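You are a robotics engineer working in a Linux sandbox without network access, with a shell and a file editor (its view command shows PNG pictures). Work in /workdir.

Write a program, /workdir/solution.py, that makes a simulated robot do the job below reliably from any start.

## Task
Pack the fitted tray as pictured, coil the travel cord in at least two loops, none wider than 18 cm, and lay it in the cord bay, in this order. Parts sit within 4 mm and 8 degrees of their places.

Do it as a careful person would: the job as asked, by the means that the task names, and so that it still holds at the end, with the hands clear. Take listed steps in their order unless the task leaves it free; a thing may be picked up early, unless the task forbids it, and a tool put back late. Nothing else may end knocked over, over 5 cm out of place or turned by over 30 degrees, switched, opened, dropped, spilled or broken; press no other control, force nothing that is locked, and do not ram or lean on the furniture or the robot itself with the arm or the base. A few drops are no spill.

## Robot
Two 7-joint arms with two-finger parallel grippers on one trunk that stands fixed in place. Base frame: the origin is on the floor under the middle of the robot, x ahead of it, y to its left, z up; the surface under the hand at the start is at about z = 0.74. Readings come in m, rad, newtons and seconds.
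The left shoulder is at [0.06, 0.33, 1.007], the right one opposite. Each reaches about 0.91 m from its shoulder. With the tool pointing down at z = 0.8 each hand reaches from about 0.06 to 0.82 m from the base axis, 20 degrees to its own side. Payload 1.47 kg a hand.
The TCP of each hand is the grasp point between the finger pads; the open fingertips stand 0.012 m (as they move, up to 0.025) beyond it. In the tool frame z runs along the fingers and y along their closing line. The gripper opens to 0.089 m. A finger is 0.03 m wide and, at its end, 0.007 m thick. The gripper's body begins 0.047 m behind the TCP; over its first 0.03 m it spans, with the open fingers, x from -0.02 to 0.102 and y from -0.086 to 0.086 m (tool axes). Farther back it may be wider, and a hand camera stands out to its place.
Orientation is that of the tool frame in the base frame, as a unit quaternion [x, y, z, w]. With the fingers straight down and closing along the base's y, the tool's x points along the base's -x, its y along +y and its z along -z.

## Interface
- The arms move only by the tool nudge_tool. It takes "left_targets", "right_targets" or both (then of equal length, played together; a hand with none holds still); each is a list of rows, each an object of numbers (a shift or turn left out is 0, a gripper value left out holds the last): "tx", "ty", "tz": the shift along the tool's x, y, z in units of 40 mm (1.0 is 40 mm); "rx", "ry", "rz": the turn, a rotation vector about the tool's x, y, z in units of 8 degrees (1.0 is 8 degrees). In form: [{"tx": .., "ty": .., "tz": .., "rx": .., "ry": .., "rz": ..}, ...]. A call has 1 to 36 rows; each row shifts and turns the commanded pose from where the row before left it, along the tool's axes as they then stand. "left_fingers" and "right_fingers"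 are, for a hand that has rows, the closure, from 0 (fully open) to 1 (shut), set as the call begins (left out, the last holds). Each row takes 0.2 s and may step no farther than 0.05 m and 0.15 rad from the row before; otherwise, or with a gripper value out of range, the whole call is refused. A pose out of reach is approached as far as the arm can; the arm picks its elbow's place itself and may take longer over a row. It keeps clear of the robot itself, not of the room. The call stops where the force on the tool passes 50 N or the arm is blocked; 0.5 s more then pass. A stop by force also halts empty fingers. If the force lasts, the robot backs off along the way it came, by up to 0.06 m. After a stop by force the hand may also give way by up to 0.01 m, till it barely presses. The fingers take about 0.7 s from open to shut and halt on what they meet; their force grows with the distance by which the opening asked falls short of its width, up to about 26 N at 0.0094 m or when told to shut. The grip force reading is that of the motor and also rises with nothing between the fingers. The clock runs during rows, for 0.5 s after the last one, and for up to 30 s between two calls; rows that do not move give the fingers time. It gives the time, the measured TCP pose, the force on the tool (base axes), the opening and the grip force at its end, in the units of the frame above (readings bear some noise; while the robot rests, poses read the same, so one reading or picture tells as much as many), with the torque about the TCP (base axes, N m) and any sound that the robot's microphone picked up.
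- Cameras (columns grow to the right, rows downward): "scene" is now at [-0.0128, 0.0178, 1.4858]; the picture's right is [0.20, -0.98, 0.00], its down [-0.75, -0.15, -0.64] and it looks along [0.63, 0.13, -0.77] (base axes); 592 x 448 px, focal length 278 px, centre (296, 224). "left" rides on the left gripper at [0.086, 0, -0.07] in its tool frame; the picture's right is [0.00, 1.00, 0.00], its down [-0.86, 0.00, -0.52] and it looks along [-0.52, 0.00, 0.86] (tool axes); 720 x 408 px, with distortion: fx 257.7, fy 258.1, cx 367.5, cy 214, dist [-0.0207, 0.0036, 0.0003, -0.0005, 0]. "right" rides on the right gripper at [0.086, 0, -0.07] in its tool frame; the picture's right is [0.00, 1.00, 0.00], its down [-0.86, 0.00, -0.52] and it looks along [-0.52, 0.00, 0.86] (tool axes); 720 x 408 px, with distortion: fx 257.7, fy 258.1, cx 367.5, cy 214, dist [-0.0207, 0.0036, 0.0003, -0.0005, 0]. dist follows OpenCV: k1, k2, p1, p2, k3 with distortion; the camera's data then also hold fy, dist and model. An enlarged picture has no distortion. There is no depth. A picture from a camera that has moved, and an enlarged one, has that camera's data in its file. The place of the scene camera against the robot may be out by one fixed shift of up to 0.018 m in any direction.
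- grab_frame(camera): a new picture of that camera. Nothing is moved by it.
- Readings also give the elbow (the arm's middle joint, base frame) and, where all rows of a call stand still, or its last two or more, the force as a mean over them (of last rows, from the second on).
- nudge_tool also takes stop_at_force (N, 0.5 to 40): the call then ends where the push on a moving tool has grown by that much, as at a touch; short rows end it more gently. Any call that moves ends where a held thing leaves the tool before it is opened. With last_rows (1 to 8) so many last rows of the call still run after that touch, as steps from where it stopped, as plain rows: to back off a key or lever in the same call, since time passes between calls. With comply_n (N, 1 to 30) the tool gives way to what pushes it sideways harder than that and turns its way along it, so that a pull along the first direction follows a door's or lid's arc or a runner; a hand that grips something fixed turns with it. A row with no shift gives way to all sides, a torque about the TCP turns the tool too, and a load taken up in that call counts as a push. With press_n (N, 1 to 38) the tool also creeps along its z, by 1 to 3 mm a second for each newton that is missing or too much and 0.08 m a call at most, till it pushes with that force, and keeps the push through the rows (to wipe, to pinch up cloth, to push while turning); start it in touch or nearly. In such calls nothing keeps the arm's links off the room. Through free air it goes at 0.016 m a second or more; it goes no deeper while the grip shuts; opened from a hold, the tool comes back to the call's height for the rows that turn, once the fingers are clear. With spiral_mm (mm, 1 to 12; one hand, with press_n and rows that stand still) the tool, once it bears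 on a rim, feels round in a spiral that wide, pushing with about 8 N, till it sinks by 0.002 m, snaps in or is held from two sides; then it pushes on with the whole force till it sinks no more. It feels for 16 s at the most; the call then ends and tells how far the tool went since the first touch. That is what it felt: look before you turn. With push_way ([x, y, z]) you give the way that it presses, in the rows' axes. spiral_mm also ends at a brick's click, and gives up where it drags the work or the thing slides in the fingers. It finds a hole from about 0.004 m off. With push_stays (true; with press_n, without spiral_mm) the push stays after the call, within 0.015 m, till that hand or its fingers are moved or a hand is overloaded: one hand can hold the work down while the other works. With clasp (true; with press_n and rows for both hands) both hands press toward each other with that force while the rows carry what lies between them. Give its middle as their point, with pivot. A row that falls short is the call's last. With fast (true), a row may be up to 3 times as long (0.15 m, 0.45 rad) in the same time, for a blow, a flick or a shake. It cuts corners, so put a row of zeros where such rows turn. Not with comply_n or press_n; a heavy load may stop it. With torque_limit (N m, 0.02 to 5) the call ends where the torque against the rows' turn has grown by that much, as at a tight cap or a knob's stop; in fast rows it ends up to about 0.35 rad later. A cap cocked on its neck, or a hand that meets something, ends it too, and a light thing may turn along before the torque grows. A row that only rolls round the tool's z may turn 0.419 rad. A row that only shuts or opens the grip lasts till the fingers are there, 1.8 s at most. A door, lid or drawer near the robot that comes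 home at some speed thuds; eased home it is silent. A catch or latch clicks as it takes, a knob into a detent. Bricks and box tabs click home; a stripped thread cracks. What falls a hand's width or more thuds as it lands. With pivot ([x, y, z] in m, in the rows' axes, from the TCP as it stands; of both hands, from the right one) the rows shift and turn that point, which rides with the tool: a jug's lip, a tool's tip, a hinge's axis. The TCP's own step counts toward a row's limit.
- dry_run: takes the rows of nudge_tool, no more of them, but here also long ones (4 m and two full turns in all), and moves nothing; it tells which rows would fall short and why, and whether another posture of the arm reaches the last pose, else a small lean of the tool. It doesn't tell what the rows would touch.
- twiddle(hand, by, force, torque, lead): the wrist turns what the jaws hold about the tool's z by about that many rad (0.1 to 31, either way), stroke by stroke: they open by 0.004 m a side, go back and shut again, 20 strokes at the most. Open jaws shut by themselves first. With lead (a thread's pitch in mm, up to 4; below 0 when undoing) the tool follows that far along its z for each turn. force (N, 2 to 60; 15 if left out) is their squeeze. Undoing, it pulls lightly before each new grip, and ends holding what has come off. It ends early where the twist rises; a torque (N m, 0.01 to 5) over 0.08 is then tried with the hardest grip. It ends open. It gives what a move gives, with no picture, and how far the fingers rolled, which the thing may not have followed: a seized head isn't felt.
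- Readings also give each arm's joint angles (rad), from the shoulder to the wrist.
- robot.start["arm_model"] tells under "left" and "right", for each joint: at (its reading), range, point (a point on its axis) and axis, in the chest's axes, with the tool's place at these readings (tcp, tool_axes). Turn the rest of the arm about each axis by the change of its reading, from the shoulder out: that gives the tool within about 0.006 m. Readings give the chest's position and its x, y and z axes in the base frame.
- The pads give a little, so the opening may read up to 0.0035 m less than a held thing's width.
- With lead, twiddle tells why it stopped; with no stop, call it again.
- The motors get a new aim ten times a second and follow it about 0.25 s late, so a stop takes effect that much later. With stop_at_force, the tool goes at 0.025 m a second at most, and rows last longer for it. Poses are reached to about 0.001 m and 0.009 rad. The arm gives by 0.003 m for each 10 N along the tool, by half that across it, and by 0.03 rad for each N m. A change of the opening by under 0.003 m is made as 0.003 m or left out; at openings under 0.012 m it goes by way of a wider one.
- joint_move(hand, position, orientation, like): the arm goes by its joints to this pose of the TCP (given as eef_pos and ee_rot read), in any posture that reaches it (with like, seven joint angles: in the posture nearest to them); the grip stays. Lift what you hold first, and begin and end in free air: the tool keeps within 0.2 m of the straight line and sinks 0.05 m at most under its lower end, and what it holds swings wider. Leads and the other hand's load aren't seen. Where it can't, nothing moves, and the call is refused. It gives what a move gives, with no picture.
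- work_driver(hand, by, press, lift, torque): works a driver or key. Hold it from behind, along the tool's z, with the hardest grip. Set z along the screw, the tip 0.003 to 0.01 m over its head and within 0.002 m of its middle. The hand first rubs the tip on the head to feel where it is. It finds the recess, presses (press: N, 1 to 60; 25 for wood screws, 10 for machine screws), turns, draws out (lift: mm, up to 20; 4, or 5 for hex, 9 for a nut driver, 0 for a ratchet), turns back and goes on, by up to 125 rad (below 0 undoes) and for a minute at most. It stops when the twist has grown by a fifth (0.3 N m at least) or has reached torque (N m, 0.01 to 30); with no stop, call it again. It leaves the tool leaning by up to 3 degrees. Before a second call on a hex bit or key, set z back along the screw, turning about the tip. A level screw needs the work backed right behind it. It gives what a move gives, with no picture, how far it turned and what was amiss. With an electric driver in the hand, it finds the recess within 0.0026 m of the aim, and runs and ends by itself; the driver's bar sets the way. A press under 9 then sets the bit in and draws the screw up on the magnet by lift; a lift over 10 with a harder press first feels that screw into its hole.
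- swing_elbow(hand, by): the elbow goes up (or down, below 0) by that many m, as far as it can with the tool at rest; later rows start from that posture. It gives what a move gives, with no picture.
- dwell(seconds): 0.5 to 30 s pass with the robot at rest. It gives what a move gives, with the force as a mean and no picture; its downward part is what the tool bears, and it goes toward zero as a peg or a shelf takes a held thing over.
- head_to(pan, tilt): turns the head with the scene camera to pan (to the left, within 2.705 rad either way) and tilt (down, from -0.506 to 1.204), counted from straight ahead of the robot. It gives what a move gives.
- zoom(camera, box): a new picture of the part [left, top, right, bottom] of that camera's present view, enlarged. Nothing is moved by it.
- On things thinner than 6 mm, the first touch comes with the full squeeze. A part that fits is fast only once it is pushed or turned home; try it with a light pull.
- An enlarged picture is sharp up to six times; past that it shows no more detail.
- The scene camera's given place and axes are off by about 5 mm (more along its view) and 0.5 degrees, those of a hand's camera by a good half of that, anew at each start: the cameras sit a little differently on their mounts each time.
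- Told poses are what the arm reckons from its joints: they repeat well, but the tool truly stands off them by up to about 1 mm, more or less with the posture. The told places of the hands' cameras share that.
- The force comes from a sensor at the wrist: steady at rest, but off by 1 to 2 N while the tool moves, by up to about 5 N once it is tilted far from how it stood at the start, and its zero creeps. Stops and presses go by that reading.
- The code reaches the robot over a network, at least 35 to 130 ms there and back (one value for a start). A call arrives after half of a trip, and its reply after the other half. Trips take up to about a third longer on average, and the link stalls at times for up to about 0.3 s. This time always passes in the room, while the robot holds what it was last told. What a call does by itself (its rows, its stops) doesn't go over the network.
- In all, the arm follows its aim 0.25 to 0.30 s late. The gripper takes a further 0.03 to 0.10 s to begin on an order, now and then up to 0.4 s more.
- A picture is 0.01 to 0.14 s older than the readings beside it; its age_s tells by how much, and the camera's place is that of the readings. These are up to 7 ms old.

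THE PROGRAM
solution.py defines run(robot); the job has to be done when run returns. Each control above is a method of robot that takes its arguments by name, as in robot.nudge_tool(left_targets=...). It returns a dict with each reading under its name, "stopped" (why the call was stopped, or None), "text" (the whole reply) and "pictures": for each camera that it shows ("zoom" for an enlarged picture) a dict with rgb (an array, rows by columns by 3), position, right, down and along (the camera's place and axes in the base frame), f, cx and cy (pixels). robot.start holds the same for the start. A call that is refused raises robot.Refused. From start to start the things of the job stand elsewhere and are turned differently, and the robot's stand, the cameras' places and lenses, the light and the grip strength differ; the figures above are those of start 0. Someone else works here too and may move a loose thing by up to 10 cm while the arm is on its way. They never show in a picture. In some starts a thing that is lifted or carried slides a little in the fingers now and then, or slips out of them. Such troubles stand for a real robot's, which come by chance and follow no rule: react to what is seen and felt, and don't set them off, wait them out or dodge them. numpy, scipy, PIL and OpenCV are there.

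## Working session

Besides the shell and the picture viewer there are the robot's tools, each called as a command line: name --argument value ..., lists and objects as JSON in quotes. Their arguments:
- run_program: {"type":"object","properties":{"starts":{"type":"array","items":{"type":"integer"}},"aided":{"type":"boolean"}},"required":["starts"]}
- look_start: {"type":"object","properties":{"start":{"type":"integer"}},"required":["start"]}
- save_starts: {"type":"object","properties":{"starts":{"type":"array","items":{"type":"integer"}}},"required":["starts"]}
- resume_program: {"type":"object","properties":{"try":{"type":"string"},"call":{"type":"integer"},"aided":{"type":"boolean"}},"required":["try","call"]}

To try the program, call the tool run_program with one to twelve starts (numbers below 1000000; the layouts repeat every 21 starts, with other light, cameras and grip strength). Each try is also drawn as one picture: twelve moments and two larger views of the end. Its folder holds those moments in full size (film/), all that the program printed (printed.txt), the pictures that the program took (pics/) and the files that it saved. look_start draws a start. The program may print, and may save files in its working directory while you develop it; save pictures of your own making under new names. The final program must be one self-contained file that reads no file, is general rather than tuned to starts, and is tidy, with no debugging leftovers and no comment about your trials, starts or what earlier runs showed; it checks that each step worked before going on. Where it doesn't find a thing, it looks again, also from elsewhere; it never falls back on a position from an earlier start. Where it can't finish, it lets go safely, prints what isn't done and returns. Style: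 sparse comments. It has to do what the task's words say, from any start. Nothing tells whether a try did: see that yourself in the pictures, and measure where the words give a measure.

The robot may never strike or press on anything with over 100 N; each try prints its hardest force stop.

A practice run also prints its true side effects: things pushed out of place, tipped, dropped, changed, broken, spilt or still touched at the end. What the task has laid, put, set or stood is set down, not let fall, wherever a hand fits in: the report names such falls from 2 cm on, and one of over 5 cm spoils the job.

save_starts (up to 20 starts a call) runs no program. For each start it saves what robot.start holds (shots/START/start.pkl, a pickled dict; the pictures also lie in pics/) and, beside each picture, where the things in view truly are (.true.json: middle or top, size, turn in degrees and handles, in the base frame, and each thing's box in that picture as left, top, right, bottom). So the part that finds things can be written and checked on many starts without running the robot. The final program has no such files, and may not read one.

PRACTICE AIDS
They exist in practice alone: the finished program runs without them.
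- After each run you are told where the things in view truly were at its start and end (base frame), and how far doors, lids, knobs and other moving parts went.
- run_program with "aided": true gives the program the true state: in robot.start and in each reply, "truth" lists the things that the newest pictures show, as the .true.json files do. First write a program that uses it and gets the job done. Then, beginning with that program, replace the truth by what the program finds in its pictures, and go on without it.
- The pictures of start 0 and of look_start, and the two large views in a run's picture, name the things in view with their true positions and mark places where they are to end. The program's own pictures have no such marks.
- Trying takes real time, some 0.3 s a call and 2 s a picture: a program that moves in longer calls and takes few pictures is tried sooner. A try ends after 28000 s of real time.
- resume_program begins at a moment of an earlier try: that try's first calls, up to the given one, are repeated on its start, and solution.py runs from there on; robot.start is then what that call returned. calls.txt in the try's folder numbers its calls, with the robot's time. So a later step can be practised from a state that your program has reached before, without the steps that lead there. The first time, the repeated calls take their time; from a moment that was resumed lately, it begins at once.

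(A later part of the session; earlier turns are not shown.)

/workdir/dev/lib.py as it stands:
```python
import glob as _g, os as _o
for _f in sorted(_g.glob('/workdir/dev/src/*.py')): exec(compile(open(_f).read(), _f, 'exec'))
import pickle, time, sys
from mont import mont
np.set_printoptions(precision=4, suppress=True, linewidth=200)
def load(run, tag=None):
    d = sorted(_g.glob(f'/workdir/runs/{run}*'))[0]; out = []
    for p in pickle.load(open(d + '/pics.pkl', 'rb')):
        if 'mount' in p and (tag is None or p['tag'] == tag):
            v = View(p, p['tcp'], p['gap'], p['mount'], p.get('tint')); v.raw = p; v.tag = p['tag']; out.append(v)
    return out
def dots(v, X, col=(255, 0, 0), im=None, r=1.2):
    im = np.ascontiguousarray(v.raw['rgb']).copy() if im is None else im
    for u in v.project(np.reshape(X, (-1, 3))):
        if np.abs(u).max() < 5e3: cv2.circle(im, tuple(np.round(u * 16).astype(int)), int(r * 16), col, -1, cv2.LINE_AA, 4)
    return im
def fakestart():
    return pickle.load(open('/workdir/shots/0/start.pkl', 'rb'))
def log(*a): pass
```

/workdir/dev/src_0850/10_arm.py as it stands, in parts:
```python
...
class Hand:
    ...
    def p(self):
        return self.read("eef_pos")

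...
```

```bash
cd /workdir; cat dev/src/50_room.py dev/src/57_look.py; for s in 25 28 29; do echo == $s; sed -n '/PACKED/,$p' runs/055_start$s/log.txt | cut -c1-170 | grep -v '^work\|^pinch' | head -60; done
```

```text
# ---------------------------------------------------------------- what stands in the way

CELL = 0.004
CORNER = vec(-0.3, -0.9)
CELLS = np.mgrid[0:400, 0:420, 0:1][..., 0].transpose(1, 2, 0) * CELL + [*CORNER, TABLE]
TALL = 2.0
TRAY_BLOCKS = [  # x from, x to, y from, y to and height in mm, in the tray's frame
    (-125, 125, -188, 188, 5), (-125, -121, -188, 188, 29), (121, 125, -188, 188, 29), (-125, 125, -188, -184, 29),
    (-125, 125, 184, 188, 29), (43, 47, -188, -8, 29), (-55, 47, -12, -8, 29), (-35, 55, 3, 93, 18),
    (62, 118, 9, 180, 18), (71, 99, -37, -17, 24), (63, 106, -177, -105, 24), (21, 38, 109, 171, 43),
    (-33, -17, 98, 180, 43), (-118, -112, 125, 155, 43), (-98, -53, 30, 54, 43)]


def stamp(heights, pieces):
    """Raise a height map to the tops of these convex pieces."""
    for piece in pieces:
        hull = cv2.convexHull(((piece[:, :2] - CORNER)[:, ::-1] / CELL * 8).round().astype(np.int32))
        layer = cv2.fillConvexPoly(np.zeros_like(heights), hull, float(piece[:, 2].max()), shift=3)
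        np.maximum(heights, layer, out=heights)
    return heights


def hand_points(gap):
    """Points on the fingers, and on the rest of the hand, in tool axes."""
    tip, half, across = tip_depth(gap), gap / 2, np.linspace(-0.014, 0.014, 5)
    fingers = np.r_[box_points(across, (half, half + 0.007), (tip, tip - 0.008, tip - 0.016)),
                    box_points(across, (half, half + 0.007, half + 0.014), np.arange(tip - 0.024, -0.035, -0.008))]
    body = np.concatenate([
        box_points((-0.018, 0, 0.018), np.linspace(0, 0.6 * half + 0.055, 5), (-0.047, -0.07)),
        box_points((0.04, 0.06, 0.08, 0.1), (0.01, 0.028), (-0.047, -0.07, -0.09)),
        (0.042 * yawed(np.linspace(0, np.pi, 7))[:, None, :, 0] - np.outer(np.arange(0.08, 0.2, 0.022), UP)).reshape(-1, 3)])
    return [np.r_[points, points * [1, -1, 1]] for points in (fingers, body)]


class Relief:
    """A height map that tells how far things stay above it."""

    def __init__(self, heights):
        self.maps = {0: heights}

    def at(self, points, radius=0):
        if radius not in self.maps:
            self.maps[radius] = cv2.dilate(self.maps[0], disc(radius / CELL))
        i = np.clip(((points[..., :2] - CORNER) / CELL).round().astype(int), 0, np.array(CELLS.shape[:2]) - 1)
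        return self.maps[radius][i[..., 0], i[..., 1]]

    def above(self, p, R, points, radius):
        points = p[..., None, :] + points @ np.swapaxes(R, -1, -2)
        return (points[..., 2] - self.at(points, radius)).min(-1)

    def hand(self, p, R, gap, radius):
        fingers, body = hand_points(gap)
        return np.minimum(self.above(p, R, fingers, radius), self.above(p, R, body, radius + 0.008) - 0.004)

    def arm(self, joints):
        elbow, wrist = joints[:, 3:4], np.concatenate([joints[:, 5:], (joints[:, 3:4] + joints[:, 5:6]) / 2], 1)
        return np.min([(points[..., 2] - self.at(points, r)).min(1) - r for points, r in ((elbow, 0.09), (wrist, 0.06))], 0)


class Room:
    """The tray, the parts, and a height map of everything else."""

    def __init__(self):
        self.tray, self.parts = None, {}
        self.seen = np.full(CELLS.shape[:2], TABLE, np.float32)
        self.walls = np.zeros(CELLS.shape[:2], bool)

    def carve(self, views, where):
        """Keep standing only what hides the bare table in all of these views."""
        bare = [cv2.GaussianBlur(coat(view, "table"), (0, 0), 0.7) for view in views]
        cells = np.argwhere(where & (CELLS[..., 0] > self.tray[0] - 0.36) & ~self.walls & ~self.on_tray(CELLS, 0.006))
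        for z in np.r_[np.arange(TABLE, 0.83, 0.005), np.arange(0.83, 1.0, 0.015), TALL]:
            points = CELLS[tuple(cells.T)] + (min(z, 1.0) - TABLE) * UP
            values = np.array([sample(image, view.project(points)) for view, image in zip(views, bare)])
            free = (values > 0.7).any(0)
            known = free | (np.isfinite(values).sum(0) >= 2) | (z > TABLE)
            self.seen[tuple(cells[known].T)] = z
            cells = cells[known & ~free]
            if not len(cells):
                break

    def on_tray(self, points, margin=0.0):
        return (np.abs(to_tray(self.tray, points)[..., :2]) < TRAY_HALF + margin).all(-1)

    def find_walls(self):
        x, y, _ = np.moveaxis(CELLS - [*self.tray[:2], 0], -1, 0)
        tall = self.seen == TALL
        left = (tall[np.abs(x[:, 0] - 0.1) < 0.15].mean(0) > 0.85) & (y[0] > 0.3)
        back = (tall[:, np.abs(y[0] + 0.35) < 0.12].mean(1) > 0.85) & (x[:, 0] > 0.2)
        self.walls = (left.cumsum() > 0) | (back.cumsum() > 0)[:, None]

    def forget(self, name):
        """Take a known part out of the height map; its own shape stands for it."""
        if name in self.parts:
            footprint = stamp(np.zeros_like(self.seen), placed(name, self.parts[name]))
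            self.seen[cv2.dilate(footprint, disc(8 if name == "dryer" else 3)) > 0] = TABLE

    def relief(self, without=None):
        heights = self.seen.copy()
        if self.tray is None:
            return Relief(heights)
        tall, run = heights == TALL, np.zeros_like(heights)
        for i in range(1, len(run)):
            run[i] = (run[i - 1] + CELL) * (heights[i] > TABLE + 0.05)
        behind = np.abs(CELLS[..., 1] - self.tray[1]) < 0.25
        leaning = TABLE + np.maximum(0.015 + 1.2 * run, 0.1 * ~behind)  # leaflets lean back
        heights[tall] = leaning[tall]
        heights[self.walls] = TALL
        stamp(heights, [from_tray(self.tray, box_points(b[:2], b[2:4], b[4:]) / 1000) + TABLE * UP for b in TRAY_BLOCKS])
        for name, T in self.parts.items():
            if name != without:
                stamp(heights, placed(name, T))
        return Relief(heights)


# ---------------------------------------------------------------- surveying the table

ORDER = ["diffuser", "nozzle", "adapter", "spray", "cap", "brush", "dryer"]
LEFT_TRAY = [((-0.06, 0.05, 0.27), (-0.02, 0.02), -100), ((-0.06, -0.06, 0.27), (-0.02, -0.02), 70)]
LEFT_SIDE = [((-0.05, 0.2, 0.3), (0.05, 0.35), 30), ((0.1, 0.25, 0.3), (0.08, 0.35), 20)]
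RIGHT_TRAY = [((-0.06, -0.05, 0.27), (-0.02, -0.02), 100), ((-0.1, -0.02, 0.3), (-0.05, -0.02), 0),
              ((-0.08, -0.12, 0.3), (-0.03, -0.1), -70)]
RIGHT_SIDE = [((-0.06, -0.25, 0.35), (-0.02, -0.33), -70), ((-0.18, -0.37, 0.33), (-0.16, -0.37), 0),
              ((0.14, -0.34, 0.33), (0.16, -0.34), 0), ((-0.02, -0.55, 0.35), (0.0, -0.42), 90)]
FRONT = [((-0.22, -0.1, 0.33), (-0.22, -0.05), 80), ((-0.25, 0.06, 0.33), (-0.22, 0.1), 80)]
ROUND = [((-0.08, 0.07, 0.24), (0, 0), -20), ((-0.08, -0.09, 0.24), (0, 0), 25)]
ALL_ROUND = [((0.16 * x, 0.16 * y, 0.2), (0, 0), facing) for x, y, facing in ((0, -1, -90), (1, 0, 0), (0, 1, 90), (-1, 0, 180))]
FOUND = 0.44


class Surveyor(Bench):
    """Knows where things are; upset holds the parts that may have fallen."""

    def __init__(self, robot):
        super().__init__(robot)
        self.upset = set()

    def overlook_tray(self):
        """A view of the whole tray, and its rough pose."""
        for eye in ((0.55, 0.09, 1.17), (0.52, -0.02, 1.2), (0.45, 0.2, 1.2), (0.6, 0.12, 1.12)):
            view = self.glance(self.left, vec(*eye), vec(eye[0] + 0.03, eye[1], TABLE), 0)
            tray = spot_tray(view) if view else None
            if tray is not None:
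                return view, fit_tray([view], tray)[0]
        raise Trouble("the tray is nowhere to be seen")

    def survey(self):
        room = self.room
        first, tray = self.overlook_tray()
        left = [first] + self.tour(self.left, tray, LEFT_TRAY)
        beside = self.tour(self.left, tray, LEFT_SIDE)
        right = self.tour(self.right, tray, RIGHT_TRAY)
        loose = self.tour(self.right, tray, RIGHT_SIDE)
        views = left + beside + right + loose
        hands = [self.left] * len(left + beside) + [self.right] * len(right + loose)
        room.tray, share = fit_tray(views, tray, hands=hands)
        log("tray", room.tray, round(share, 2))  #D
        for hand in self.hands:
            own = [view for view, owner in zip(views, hands) if owner is hand]
            hand.tint = table_tint(own, room.tray)
            for view in own:
                view.tint = hand.tint
        room.carve(views, ~room.walls)
        room.find_walls()
        for name in ORDER:
            self.search(name, beside if name == "dryer" else loose)

    def spots(self, views):
        """Where something might rest within these views."""
        spots = box_points(np.arange(0.25, 1.05, 0.005), np.arange(-0.7, 0.6, 0.005), [TABLE])
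        inside = [np.abs(view.project(spots) / view.rgb.shape[1::-1] - 0.5).max(1) < 0.48 for view in views]
        spots = spots[(np.sum(inside, 0) >= min(2, len(views))) & (Relief(self.room.walls * TALL).at(spots) == 0)]
        spots[self.room.on_tray(spots), 2] = FLOOR
        return spots

    def search(self, name, views, leads=()):
        """Look for a part anywhere in these views, and leaning near any of the leads."""
        spots = self.spots(views)
        for other, T in self.room.parts.items():
            if other != name:
                spots = spots[np.linalg.norm(spots[:, :2] - T[:2, 3], axis=1) > 0.02]
        low = Relief(self.room.seen).at(spots) < TABLE + 0.15
        falls = [None, *FALLS.get(name, [])] if name in self.upset else [None]
        fits = [find(name, views, some, fall) for some in (spots[low], spots[~low]) if len(some) for fall in falls]
        fits = sorted(fits, key=lambda fit: -fit[1])[:3]
        if leads and (not fits or fits[0][1] < 0.75):
            leaning = [loosened(name, T, views) for T in [*leads, *[T for T, _ in fits]]]
            fits += [(T, score - 0.06) for T, score in leaning]
        T, score = max(fits, key=lambda fit: fit[1], default=(None, 0))
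        log("search", name, *([] if T is None else [T[:3, 3], T[:3, 2].round(2)]), np.array([s for _, s in fits]).round(2))  #D
        self.room.parts.pop(name, None)
        if score > FOUND:
            self.room.parts[name] = right_way_up(name, T, views) if leads else T
            self.room.forget(name)
        return score > FOUND

    def examine(self, name):
        """Look at a part that may have fallen from all round."""
        room = self.room
        for _ in range(2):
            T = room.parts[name]
            middle = moved(T, MIDDLES[name])
            views = self.tour(self.left if middle[1] > room.tray[1] + 0.03 else self.right, middle, ALL_ROUND, 0.25)
            if room.on_tray(middle):
                self.refit_tray(views)
            if not self.search(name, views, [T]):
                return
            if np.linalg.norm(moved(room.parts[name], MIDDLES[name]) - middle) < 0.06:
                break
        log("examined", name, moved(room.parts[name], MIDDLES[name]), room.parts[name][:3, 2].round(2), truth(self, name) and [truth(self, name)[k] for k in ("centre", "tilt", "yaw")])  #D
        self.upset.discard(name)

    def others(self, name):
        return [piece for other, T in self.room.parts.items() if other != name for piece in placed(other, T)]

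    def confirm(self, name, views):
        """Fit a part anew near where it was last seen."""
        if name not in self.room.parts:
            return False
        T = self.room.parts[name]
        spread = vec(0.004, 0.004, 0, 0, 0, 0.1 * (name in PERIODS or fallen(T)))
        above = RING_TOP if np.linalg.norm((T - self.place(name))[:2, 3]) < 0.01 else 0
        starts = [frame(shift, np.eye(3)) @ T for shift in np.r_[[vec(0, 0, 0)], box_points((-0.003, 0.003), (-0.003, 0.003), [0])]]
        fit, score = best_fit(name, starts, views, spread, (4, 2.5, 1.5, 1.5), above=above)
        colour = likeness(name, fit, views)
        log("confirm", name, (fit - T)[:3, 3] * 1000, round(np.degrees(rotvec(fit[:3, :3] @ T[:3, :3].T)[2]), 1), round(colour, 2), round(score / (colour + 1e-9), 2))  #D
        there = colour > 0.2 and score > 0.55 * colour
        if there:
            self.room.parts[name] = fit
        return there

    def place(self, name):
        """The pose in which a part belongs."""
        x, y, z, yaw = PLACES[name]
        T = frame(from_tray(self.room.tray, vec(x, y, TABLE + z)), yawed(self.room.tray[2] + np.radians(yaw)))
        if name == "cap" and "spray" in self.room.parts:
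            T[:2, 3] = self.room.parts["spray"][:2, 3]
        return T

    def refit_tray(self, views):
        """Follow the tray, and what lies in it, if it has been pushed."""
        room, hidden = self.room, self.others(None)
        tray, share = fit_tray(views, room.tray, hidden, reaches=(3.9, 3, 2, 1.5))
        if share < 0.5:
            view, tray = self.overlook_tray()
            tray, share = fit_tray([view, *views, *self.tour(self.left, tray, LEFT_TRAY)], tray, hidden)
        log("refit tray", (tray - room.tray) * 1000, round(share, 2))  #D
        if share > 0.5:
            change = frame(vec(*tray[:2], 0), yawed(tray[2] - room.tray[2])) @ frame(-vec(*room.tray[:2], 0), np.eye(3))
            if np.abs(tray - room.tray)[:2].max() > 0.0025:
                room.parts = {name: change @ T if room.on_tray(T[:3, 3]) else T for name, T in room.parts.items()}
            room.tray = tray

    def beside_tray(self, points):
        return to_tray(self.room.tray, points)[..., 1] < -TRAY_HALF[1]

    def review_loose(self):
        """Look again at everything to the right of the tray."""
        room = self.room
        views = self.tour(self.right, room.tray, RIGHT_SIDE)
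        room.carve(views, self.beside_tray(CELLS))
        for name in [name for name, T in room.parts.items() if self.beside_tray(T[:3, 3])]:
            if self.confirm(name, views) or self.search(name, views):
                room.forget(name)

    def review(self, name):
        """Look again at a part that is on or near the tray."""
        room = self.room
        middle = moved(room.parts[name], MIDDLES[name])
        if middle[1] > room.tray[1] + 0.2:
            views = self.tour(self.left, room.tray, LEFT_SIDE)
            if not self.confirm(name, views):
                self.search(name, views)
            return
        views = self.tour(self.left if middle[1] > room.tray[1] else self.right, middle, ROUND, 0.25)
        if room.on_tray(middle):
            self.refit_tray(views)
        if not self.confirm(name, views):
            self.upset.add(name)

    def locate(self, name):
        """The present pose of a part, from new pictures."""
        room = self.room
        if name in room.parts and name not in self.upset:
            self.review_loose() if self.beside_tray(room.parts[name][:3, 3]) else self.review(name)
        if name in room.parts and name in self.upset:
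            self.examine(name)
        for hand, stops in ((self.right, RIGHT_SIDE), (self.right, RIGHT_TRAY), (self.right, FRONT), (self.left, LEFT_SIDE)):
            if name not in room.parts and self.search(name, self.tour(hand, room.tray, stops)) and name in self.upset:
                self.examine(name)
        if name not in room.parts:
            self.upset.add(name)
            raise Trouble(f"the {name} is nowhere to be seen")
        return room.parts[name]


== 25
PACKED at call 297 #83
plug at [-0.1372 -0.3501  0.749 ] -26.0 0.36 #87
trace 0.68 0.54 end [-0.169  -0.3351  0.745 ] -29.0 -26.0 #87
plug [0.1297 0.8646 0.    ] 0.78 #88
stroke None [ 0.1 -0.4  0.8 40. ] [0.1085 0.6866 0.5   ] 0.3 [-0.1  0.9  0.1  1.2 -0.1  1.  -0.6] 0.0261 #88
plug at [ 0.0671 -0.3931  0.749 ] 15.0 0.54 #90
plug [ 0.5782 -0.6838  0.    ] 0.89 #91
stroke None [ -0.3  -0.2   0.8 244. ] [-0.9186  0.3683 -0.3   ] 0.3 [-0.7 -0.1  1.2  2.7  0.3  0.5 -0.8] 0.0264 #91
plug at [-0.3334 -0.22    0.749 ] -123.0 0.7 #95
trace 0.69 0.55 end [-0.3152 -0.1904  0.7449] 239.0 237.0 [0.6169] [0.0579] [ 0.4034 -0.0926  0.7427] [-121.4] [81.5] #95
touch 0.7408 #95
stroke None [ -0.2  -0.3   0.9 -85. ] [-0.0146  0.9936  0.3   ] 0.2 [-0.2  0.5  0.6  1.7  2.9 -1.   2. ] 0.0045 #95
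stroke None [ -0.2  -0.1   0.8 185. ] [-0.2513  0.0058  0.4   ] 0.2 [ 0.2  0.3  0.4  2.3 -0.2  0.6  0.7] 0.0048 #95
lower [-214.5  -92.1  785.   185.2] [[48, -13, 29], [20, -7, 36]] #97
stroke None [ -0.2  -0.1   0.8 185.2] [ 0.0815 -0.5304 -0.7   ] 0.2 [ 0.3  0.4  0.4  2.1 -0.2  0.7  0.7] 0.0048 #97
lower [-208.6  -75.5  777.   185.2] [[17, 4, 35], [-12, 0, 29]] #99
stroke None [ -0.2  -0.1   0.8 185.2] [ 0.0298 -0.4582 -0.9   ] 0.2 [ 0.3  0.5  0.4  2.  -0.2  0.7  0.8] 0.0048 #99
touch 0.7449 #101
stroke None [ -0.2  -0.1   0.8 200. ] [ 0.461   0.3783 -0.1504] 0.1 [ 0.4  0.5  0.3  1.9 -0.5  0.9  0.7] 0.0045 #101
lead [25.  21.  60.2] 0.0045 #103
stroke None [ -0.2  -0.1   0.9 240. ] [-0.8955  0.7839 -0.3736] 0.4 [ 0.5  0.8  0.4  1.1 -0.5  1.8 -0.2] 0.0045 #103
stroke None [ -0.1  -0.1   0.9 337. ] [ 0.7172 -0.1559  0.8564] 0.4 [-0.   0.5  0.6  1.9 -0.7  0.7 -1.7] 0.0045 #105
stroke None [ -0.1  -0.2   0.8 339. ] [-0.1067  0.246   0.3   ] 0.3 [-0.1  0.8  0.6  1.7 -0.6  0.9 -2. ] 0.0039 #107
coiled? 0.5 0.08 turns 1.42 [0.2556] z 0.768 0.8 [-0.094  -0.0164  0.7831] out 0.0463 16 #113
TROUBLE the cord does not lie coiled in its bay 428 #113
plug at [-0.0196 -0.1392  0.754 ] 21.0 0.41 #117
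trace 0.7 0.43 end [-0.058  -0.1559  0.7634] 378.0 741.0 [0.541] [0.0918] [ 0.5339 -0.0832  0.7701] [-23.3] [40.1] #117
unwind 741.168651487525 4.0 565.132884435877 #117
plug [-2.7 -1.   0. ] 0.73 #118
stroke None [ -0.2  -0.4   0.8 565.1] [-0.9096  0.1135 -0.2   ] 0.4 [ 0.2  0.2 -0.2  2.4  0.1  0.5  2.6] 0.0255 #118
plug at [-0.1901 -0.4389  0.749 ] -83.0 0.6 #124
trace 0.7 0.51 end [-0.1958 -0.3979  0.7429] 275.0 637.0 #124
unwind 636.6622655025991 3.0 385.13288443587703 #124
plug [-1.4 -2.1  0. ] 0.83 #125
stroke None [ -0.2  -0.4   0.8 385.1] [0.0904 0.9135 0.2   ] 0.1 [-0.4  0.2  0.3  2.4 -0.1  0.5  2.7] 0.0264 #125
plug at [-0.273  -0.4671  0.749 ] -153.0 0.62 #129
trace 0.62 0.45 end [-0.2256 -0.4539  0.7414] -189.0 207.0 #129
unwind 207.2823210906694 1.0 25.13288443587706 #129
plug [-2.  -0.4  0. ] 0.89 #130
stroke None [-0.2 -0.4  0.8 25.1] [-0.2096  0.6135 -0.8   ] 0.3 [-0.4  0.2  0.3  2.4 -0.1  0.5  2.7] 0.0261 #130
plug not found 0.0 #136
plug at [0.0168 0.0396 0.754 ] -126.0 0.39 #142
trace 0.57 0.45 end [-0.3304 -0.8206  0.7423] -122.0 -126.0 #142
unwind -126.47198304079848 1.0 -14.86711556412294 #142
plug [1.  0.8 0. ] 0.14 #143
TROUBLE the plug has been moved 542 #143
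plug not found 0.0 #149
plug at [-0.0073  0.0318  0.754 ] -57.0 0.37 #155
trace 0.57 0.44 end [-0.2996 -0.8318  0.7427] -117.0 -57.0 #155
plug [-0.4953  0.068   0.    ] 0.29 #156
TROUBLE the grip on the plug is wrong 577 #156
plug not found 0.0 #162
plug at [0.0068 0.0351 0.754 ] 6.0 0.32 #168
trace 0.57 0.45 end [-0.3237 -0.8214  0.7415] -122.0 6.0 #168
plug [-0.2 -1.6  0. ] 0.16 #169
TROUBLE the plug has been moved 610 #169
plug not found 0.0 #175
plug at [0.0017 0.0422 0.754 ] 170.0 0.35 #181
trace 0.57 0.45 end [-0.3281 -0.8151  0.7405] -122.0 170.0 #181
plug [-1.2 -0.   0. ] 0.25 #182
== 28
PACKED at call 274 #83
plug at [-0.1194 -0.3495  0.749 ] -32.0 0.42 #89
trace 0.66 0.52 end [-0.1542 -0.3303  0.7406] -33.0 -32.0 #89
plug [-1.   0.1  0. ] 0.73 #90
stroke None [ 0.1 -0.4  0.8 40. ] [-0.1554  0.7009  0.6   ] 0.2 [ 0.   0.7  0.1  1.6 -0.1  0.9 -0.6] 0.0257 #90
plug at [ 0.0677 -0.3959  0.749 ] 15.0 0.52 #92
plug [1.6 0.7 0. ] 0.88 #93
stroke None [ -0.3  -0.2   0.8 244. ] [-0.3  2.   1.1] 0.4 [-0.4 -0.2  1.2  2.8  0.5  0.5 -0.7] 0.0269 #93
plug at [-0.3336 -0.2214  0.749 ] -123.0 0.53 #97
trace 0.65 0.51 end [-0.3128 -0.191   0.7484] 245.0 237.0 [0.6169] [0.0559] [ 0.3526 -0.0466  0.7434] [-120.2] [81.5] #97
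touch 0.7414 #97
stroke None [ -0.2  -0.3   0.9 -85. ] [-0.1976 -0.8681 -0.4   ] 0.4 [ 0.   0.3  0.4  1.9  3.  -0.9  2. ] 0.0044 #97
stroke None [ -0.2  -0.1   0.8 185. ] [ 0.3 -0.3 -1.2] 0.5 [ 0.4  0.2  0.4  2.3 -0.2  0.6  0.8] 0.0044 #97
lower [-225.7  -83.8  785.   185.1] [[37, -23, 25], [8, -18, 32]] #99
stroke None [ -0.2  -0.1   0.8 185.1] [ 1.2 -0.5 -0.3] 0.4 [ 0.5  0.4  0.4  2.2 -0.2  0.6  0.9] 0.0044 #99
lower [-220.7  -66.9  777.   185.1] [[15, 2, 34], [-14, 0, 43]] #101
stroke None [ -0.2  -0.1   0.8 185.1] [-0.1068 -0.4444  0.3   ] 0.5 [ 0.5  0.4  0.3  2.1 -0.2  0.6  0.9] 0.0044 #101
touch 0.7416 #103
stroke None [ -0.2  -0.1   0.8 200. ] [ 0.6725 -0.7397  0.7496] 0.2 [ 0.6  0.4  0.3  2.  -0.4  0.9  0.8] 0.0071 #103
lead [62.4 43.5 59.7] 0.0071 #105
lower [-157.9 -114.3  785.   185.1] [[43, 46, 70], [16, 35, 71]] #107
stroke None [ -0.2  -0.1   0.8 185.1] [-1.   0.1 -0.7] 0.0 [ 0.4  0.4  0.3  2.  -0.2  0.7  0.7] 0.0068 #107
lower [-153.4  -95.4  777.   185.1] [[17, 0, 9], [-12, 1, 16]] #109
stroke None [ -0.2  -0.1   0.8 185.1] [-0.1059  0.0742 -0.2   ] 0.2 [ 0.4  0.5  0.3  2.  -0.2  0.7  0.8] 0.0068 #109
touch 0.749 #111
stroke None [ -0.1  -0.1   0.8 200. ] [ 0.1735 -0.0211  0.1496] 0.2 [ 0.5  0.5  0.2  1.8 -0.4  0.9  0.7] 0.0044 #111
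lead [19.  -9.4 35.3] 0.0044 #113
stroke None [ -0.2  -0.1   0.9 240. ] [-0.2162  0.3606 -0.6736] 0.3 [ 0.6  0.8  0.4  1.2 -0.5  1.8 -0.1] 0.0041 #113
stroke None [ -0.1  -0.1   0.9 337. ] [0.3319 0.1298 0.0564] 0.2 [ 0.1  0.4  0.5  2.  -0.7  0.7 -1.6] 0.0041 #115
stroke None [ -0.1  -0.2   0.8 339. ] [0.4 0.9 1.6] 0.2 [-0.   0.7  0.6  1.8 -0.5  0.8 -1.9] 0.0041 #117
coiled? 0.72 0.02 turns 0.86 [0.2139 0.1557] z 0.76 0.78 [-0.0756 -0.1612  0.7704] out 0.041 64 #123
TROUBLE the cord does not lie coiled in its bay 455 #123
plug not found 0.22 #129
plug at [-0.0122 -0.176   0.754 ] -16.0 0.68 #135
trace 0.63 0.26 end [-0.1196 -0.1781  0.7622] 570.0 704.0 [0.523] [0.0579] [ 0.5571 -0.0448  0.7672] [209.8] [30.] #135
unwind 704.4657022680211 3.0 392.08297160927805 #135
plug [ 1.9 -1.1  0. ] 0.75 #136
TROUBLE the grip on the plug is wrong 490 #136
plug not found 0.24 #142
plug at [-0.0123 -0.1761  0.754 ] -15.0 0.65 #148
trace 0.65 0.29 end [-0.114  -0.1737  0.7526] 560.0 705.0 [0.537] [0.0519] [ 0.5544 -0.0529  0.7737] [199.6] [50.4] #148
unwind 704.5606750431847 3.0 392.08297160927805 #148
plug [ 1.9 -1.   0. ] 0.84 #149
TROUBLE the grip on the plug is wrong 525 #149
plug at [-0.0479 -0.1695  0.754 ] 163.0 0.35 #155
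trace 0.65 0.34 end [-0.1062 -0.1667  0.7579] 545.0 523.0 [0.539] [0.0439] [ 0.5584 -0.0532  0.7745] [203.3] [58.3] #155
unwind 522.7042585451443 2.0 212.0829716092781 #155
plug [ 0.3 -1.3  0. ] 0.27 #156
TROUBLE the grip on the plug is wrong 549 #156
plug not found 0.16 #162
plug at [-0.0146 -0.1769  0.754 ] -14.0 0.61 #168
trace 0.66 0.21 end [-0.1332 -0.2006  0.7425] 586.0 706.0 #168
unwind 706.4454657695032 3.0 392.08297160927805 #168
plug [2.9 0.6 0. ] 0.74 #169
TROUBLE the grip on the plug is wrong 584 #169
== 29
PACKED at call 321 #93
plug at [-0.1229 -0.3494  0.749 ] -31.0 0.45 #99
trace 0.59 0.46 end [-0.1523 -0.3313  0.7404] -28.0 -31.0 #99
plug [-0.1134 -0.2779  0.    ] 0.73 #100
stroke None [ 0.1 -0.4  0.8 40. ] [ 0.3914 -0.2143 -0.1   ] 0.1 [-0.1  0.7  0.1  1.6 -0.1  0.9 -0.7] 0.0259 #100
plug at [ 0.0684 -0.3926  0.749 ] 16.0 0.49 #102
plug [0.4063 0.5479 0.    ] 0.87 #103
stroke None [ -0.3  -0.2   0.8 244. ] [-0.9593  0.5027 -0.9   ] 0.2 [-0.4 -0.3  1.1  2.9  0.6  0.5 -1. ] 0.0263 #103
plug at [-0.337  -0.2105  0.749 ] -125.0 0.65 #107
trace 0.59 0.41 end [-0.3184 -0.1825  0.7469] 235.0 235.0 [0.6069] [0.0559] [ 0.3499 -0.0897  0.7419] [-120.8] [81.5] #107
shift [ 0.0117 -0.0211 -0.    ] #107
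plug [-1.2 -0.8  0. ] 0.83 #108
stroke None [ -0.3  -0.2   0.8 234.7] [ 0.4766  0.2712 -0.4   ] 0.3 [ 0.6 -0.2 -0.   2.9 -0.   0.4 -0.4] 0.0263 #108
plug at [-0.3187 -0.216   0.749 ] -122.0 0.62 #112
trace 0.58 0.42 end [-0.3005 -0.185   0.746 ] 240.0 238.0 [0.6209] [0.0379] [ 0.3513 -0.0994  0.7439] [-113.1] [76.4] #112
shift [-0.0079 -0.0146 -0.    ] #112
plug [-0.7032 -0.8673  0.    ] 0.81 #113
stroke None [ -0.3  -0.2   0.8 238.2] [-0.6288 -0.3517 -0.3   ] 0.4 [ 0.6 -0.2  0.   2.9  0.   0.4 -0.4] 0.0259 #113
plug at [-0.3235 -0.226   0.749 ] -122.0 0.64 #117
trace 0.58 0.44 end [-0.3077 -0.1984  0.7449] 235.0 238.0 [0.6229] [0.0499] [ 0.3531 -0.1048  0.7455] [-112.9] [86.5] #117
touch 0.7407 #117
stroke None [ -0.2  -0.3   0.9 -85. ] [-1.4  0.6  1.4] 0.1 [-0.1  0.3  0.5  2.   3.  -0.9  1.9] 0.0047 #117
stroke None [ -0.2  -0.1   0.8 185. ] [0.0312 0.9657 0.7   ] 0.4 [ 0.3  0.2  0.4  2.5 -0.1  0.6  0.7] 0.0047 #117
lower [-215.6  -92.2  785.   185.1] [[47, -12, 29], [19, -6, 38]] #119
stroke None [ -0.2  -0.1   0.8 185.1] [ 1.1 -0.2 -0.2] 0.4 [ 0.4  0.3  0.3  2.3 -0.2  0.6  0.7] 0.0047 #119
lower [-216.6  -74.1  777.   185.1] [[10, 0, 25], [-20, 0, 22]] #121
stroke None [ -0.2  -0.1   0.8 185.1] [ 0.3072 -0.958  -0.2   ] 0.3 [ 0.4  0.3  0.3  2.2 -0.2  0.6  0.8] 0.0047 #121
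touch 0.7408 #123
stroke None [ -0.2  -0.1   0.8 200. ] [-0.202  -0.2463  0.6496] 0.3 [ 0.5  0.3  0.3  2.1 -0.4  0.9  0.8] 0.0043 #123
lead [ 46.4   1.1 -14.1] 0.0043 #125
stroke None [ -0.2  -0.1   0.9 240. ] [ 1.1  1.3 -1.4] 0.4 [ 0.5  0.6  0.4  1.4 -0.5  1.7 -0.2] 0.0043 #125
stroke None [ -0.1  -0.1   0.9 337. ] [-0.493  -0.6676  0.8564] 0.2 [ 0.1  0.3  0.5  2.1 -0.6  0.6 -1.7] 0.0043 #127
stroke None [ -0.1  -0.2   0.8 339. ] [2.  1.5 3.8] 0.8 [-0.1  0.6  0.6  1.9 -0.4  0.7 -2. ] 0.0043 #129
coiled? 0.4 0.0 turns 0.23 [0.2918] z 0.773 0.795 [-0.1522 -0.0813  0.7462] out 0.0424 80 #135
TROUBLE the cord does not lie coiled in its bay 506 #135
plug at [-0.08   -0.0092  0.754 ] -52.0 0.66 #141
trace 0.55 0.12 end [-0.0134 -0.0234  0.7453] 420.0 668.0 #141
unwind 667.8754167873311 3.0 384.15263855206274 #141
plug [-0.3879  0.295   0.    ] 0.24 #142
TROUBLE the plug has been moved 530 #142
plug at [-0.0751 -0.0113  0.754 ] -51.0 0.49 #148
trace 0.57 0.14 end [-0.0931  0.0105  0.7462] 487.0 669.0 #148
unwind 668.7203636242132 3.0 384.15263855206274 #148
plug [-0.0629  0.013   0.    ] 0.19 #149
TROUBLE the plug has been moved 551 #149
plug at [-0.0735 -0.0253  0.754 ] -54.0 0.34 #155
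trace 0.57 0.18 end [-0.122   0.0316  0.765 ] 487.0 666.0 #155
unwind 665.8123118070199 3.0 384.15263855206274 #155
plug [-0.2055 -0.1544  0.    ] 0.4 #156
TROUBLE the grip on the plug is wrong 575 #156
plug at [-0.0722 -0.004   0.754 ] -48.0 0.47 #162
trace 0.55 0.16 end [-0.0457 -0.0241  0.7453] 487.0 672.0 #162
unwind 672.4518300184499 3.0 384.15263855206274 #162
plug [-0.9  1.5  0. ] 0.31 #163
TROUBLE the grip on the plug is wrong 599 #163
```

```bash
cd /workdir; cat dev/cw.py dev/cw2.py dev/sv.py; python3 - <<'E'
import pickle
for s in (25,28,29,27):
    P=pickle.load(open(f'runs/055_start{s}/pics.pkl','rb'))
    print(s,[(i,p['rgb'].shape[:2]) for i,p in enumerate(P) if p['tag']=='w'])
E
```

```text
from lib import *
# cw.py RUN tag i0 i1 [cols] [width]
run,tag=sys.argv[1:3]; d=sorted(__import__('glob').glob(f'/workdir/runs/{run}*'))[0]; P=[p for p in pickle.load(open(d+'/pics.pkl','rb')) if p['tag'] in tag.split(',')][int(sys.argv[3]):int(sys.argv[4])]
c=int(sys.argv[5]) if len(sys.argv)>5 else 4; w=int(sys.argv[6]) if len(sys.argv)>6 else 450; ims=[cv2.resize(p['rgb'],(w,w*17//30),interpolation=cv2.INTER_AREA) for p in P]
for i,m in enumerate(ims): cv2.putText(m,str(i+int(sys.argv[3])),(5,15),0,.55,(255,255,0),1)
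while len(ims)%c: ims.append(ims[0]*0)
cv2.imwrite('/tmp/a.png',np.vstack([np.hstack(ims[i:i+c]) for i in range(0,len(ims),c)])[...,::-1])
from lib import *
# cw2.py "RUN,RUN" tag "idx list" width [crop x0 y0 x1 y1 fractions]
import glob
rows=[]; w=int(sys.argv[4]); crop=eval(sys.argv[5]) if len(sys.argv)>5 else (0,0,1,1)
for run in sys.argv[1].split(','):
    d=sorted(glob.glob(f'/workdir/runs/{run}*'))[0]; P=[p for p in pickle.load(open(d+'/pics.pkl','rb')) if p['tag'] in sys.argv[2].split(',')]; r=[]
    for i in eval(sys.argv[3]):
        m=P[i]['rgb'] if i<len(P) else P[0]['rgb']*0; H,W=m.shape[:2]; m=m[int(crop[1]*H):int(crop[3]*H),int(crop[0]*W):int(crop[2]*W)]; m=(255*(m/255)**.75).astype(np.uint8)
        m=cv2.resize(m,(w,int(w*17/30*(crop[3]-crop[1])/(crop[2]-crop[0]))),interpolation=cv2.INTER_AREA); cv2.putText(m,f'{run[-7:]} {i}',(5,15),0,.5,(255,255,0),1); r.append(m)
    rows.append(np.hstack(r))
cv2.imwrite('/tmp/a.png',np.vstack(rows)[...,::-1])
import pickle,cv2,numpy as np,sys,glob
P=pickle.load(open(sorted(glob.glob(f'runs/{sys.argv[1]}*'))[0]+'/pics.pkl','rb')); W=[p for p in P if p['tag']=='w'][-2*int(sys.argv[2]):]; Z=[p for p in P if p['tag']=='z']
f=lambda m,c:cv2.resize((255*(m[int(c[1]*m.shape[0]):int(c[3]*m.shape[0]),int(c[0]*m.shape[1]):int(c[2]*m.shape[1])]/255)**.7).astype(np.uint8),(330,290),interpolation=cv2.INTER_AREA)
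a=[f(p['rgb'],(0.05,0,.7,1)) for p in W[::2]]+[f(Z[1]['rgb'],(.2,0,.8,.9))]; b=[f(p['rgb'],(.3,0,.95,1)) for p in W[1::2]]+[f(Z[-1]['rgb'],(.2,0,.85,1))]
cv2.imwrite('/tmp/a.png',np.vstack([np.hstack(a),np.hstack(b)])[...,::-1])
25 [(95, (411, 720)), (96, (411, 720)), (97, (411, 720)), (98, (411, 720)), (99, (411, 720)), (100, (411, 720)), (101, (411, 720)), (102, (411, 720)), (103, (411, 720)), (104, (411, 720)), (105, (411, 720)), (106, (411, 720)), (107, (411, 720)), (108, (411, 720))]
28 [(97, (411, 720)), (98, (411, 720)), (99, (411, 720)), (100, (411, 720)), (101, (411, 720)), (102, (411, 720)), (103, (411, 720)), (104, (411, 720)), (105, (411, 720)), (106, (411, 720)), (107, (411, 720)), (108, (411, 720)), (109, (411, 720)), (110, (411, 720)), (111, (411, 720)), (112, (411, 720)), (113, (411, 720)), (114, (411, 720)), (115, (411, 720)), (116, (411, 720)), (117, (411, 720)), (118, (411, 720))]
29 [(117, (411, 720)), (118, (411, 720)), (119, (411, 720)), (120, (411, 720)), (121, (411, 720)), (122, (411, 720)), (123, (411, 720)), (124, (411, 720)), (125, (411, 720)), (126, (411, 720)), (127, (411, 720)), (128, (411, 720)), (129, (411, 720)), (130, (411, 720))]
27 [(103, (411, 720)), (104, (411, 720)), (105, (411, 720)), (106, (411, 720)), (107, (411, 720)), (108, (411, 720)), (109, (411, 720)), (110, (411, 720)), (111, (411, 720)), (112, (411, 720)), (113, (411, 720)), (114, (411, 720)), (115, (411, 720)), (116, (411, 720))]
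```

```bash
cd /workdir; python3 dev/cw2.py 055_start25,055_start29,055_start27 w "[4,5,6,7]" 480 "(0.1,0,0.9,1)"
```

```text
(no output)
```

View /tmp/a.png

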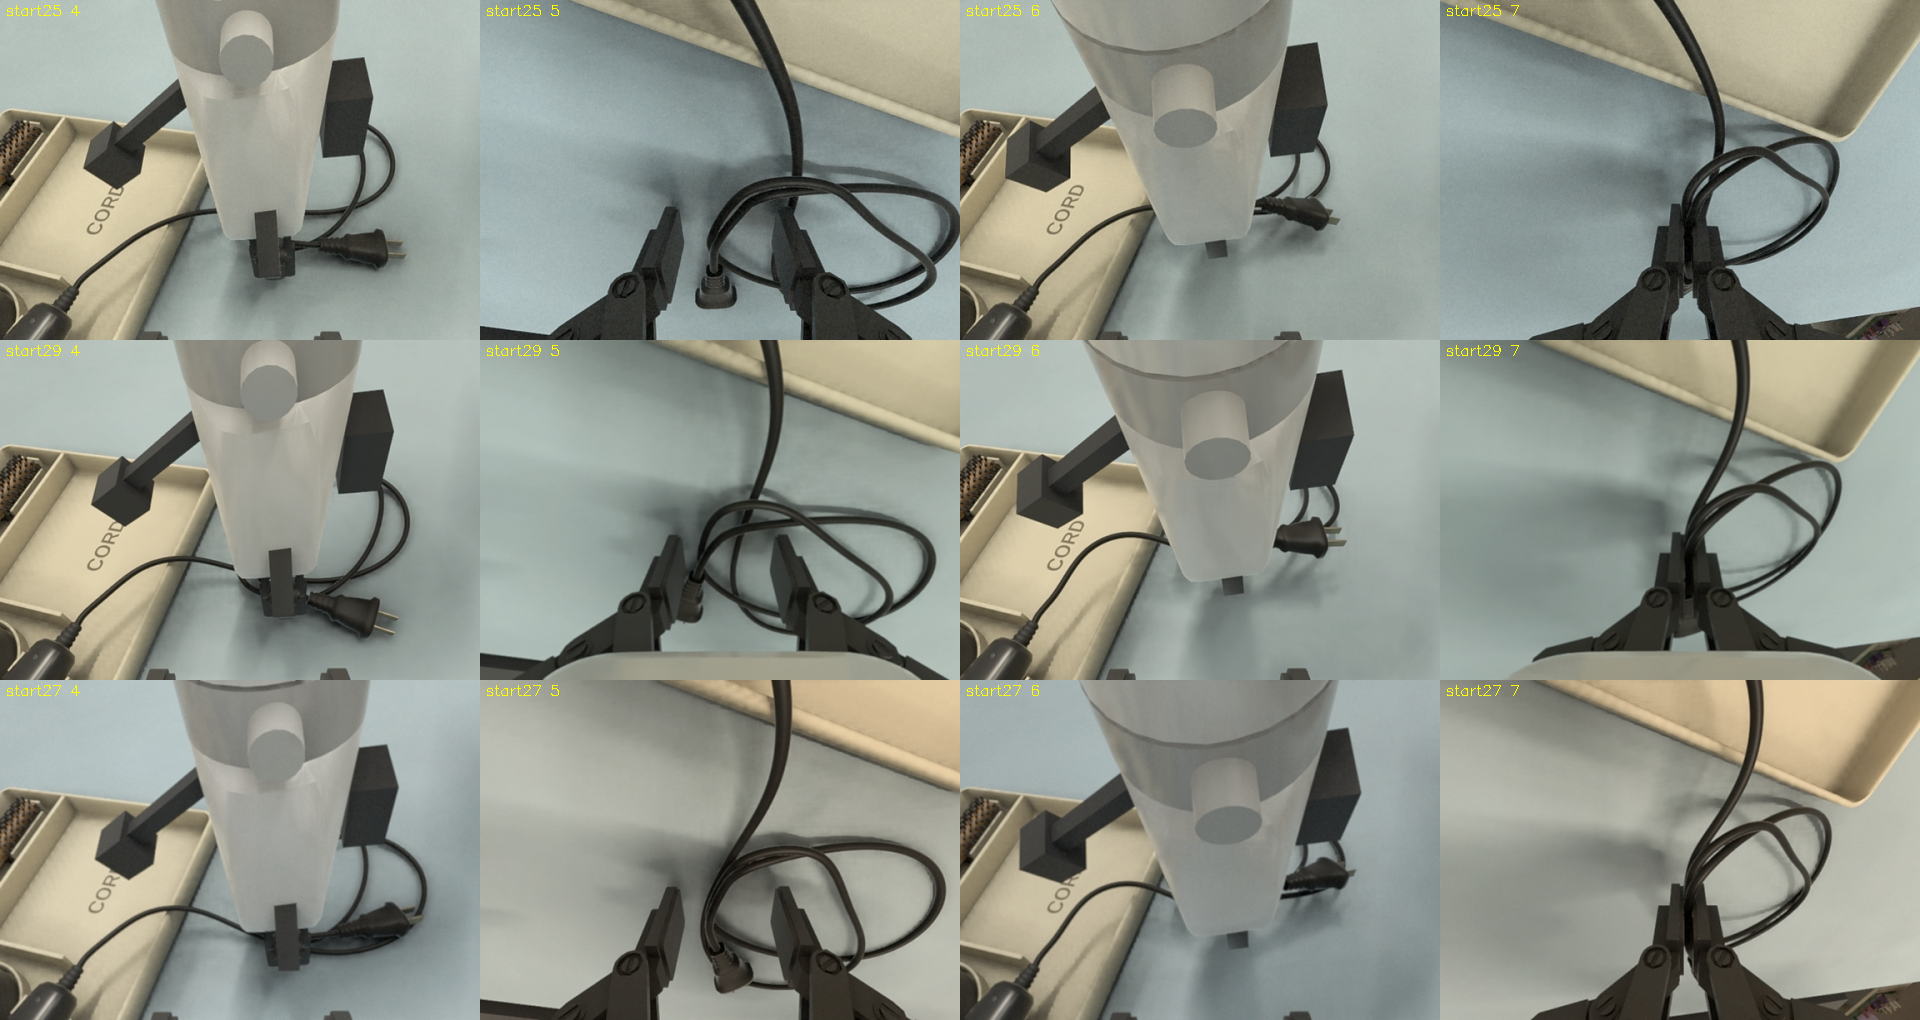

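```bash
cd /workdir; python3 dev/cw2.py 055_start29,055_start27 w "[8,9,10,11,12,13]" 330 "(0.1,0,0.9,1)"; cp /tmp/a.png /tmp/b.png;  python3 dev/cw.py 055_start28 w 1 22 6 330; python3 - <<'E'
import pickle,cv2,numpy as np
P=[p for p in pickle.load(open('/workdir/runs/055_start28/pics.pkl','rb')) if p['tag']=='w'][1::2]
ims=[cv2.resize((255*(p['rgb'][:,130:660]/255)**.75).astype(np.uint8),(330,256),interpolation=cv2.INTER_AREA) for p in P]+[np.zeros((256,330,3),np.uint8)]
a=np.vstack([np.hstack(ims[:6]),np.hstack(ims[6:12])])[...,::-1]
cv2.imwrite('/tmp/a.png',np.vstack([cv2.imread('/tmp/b.png'),a]))
E
```

```text
(no output)
```

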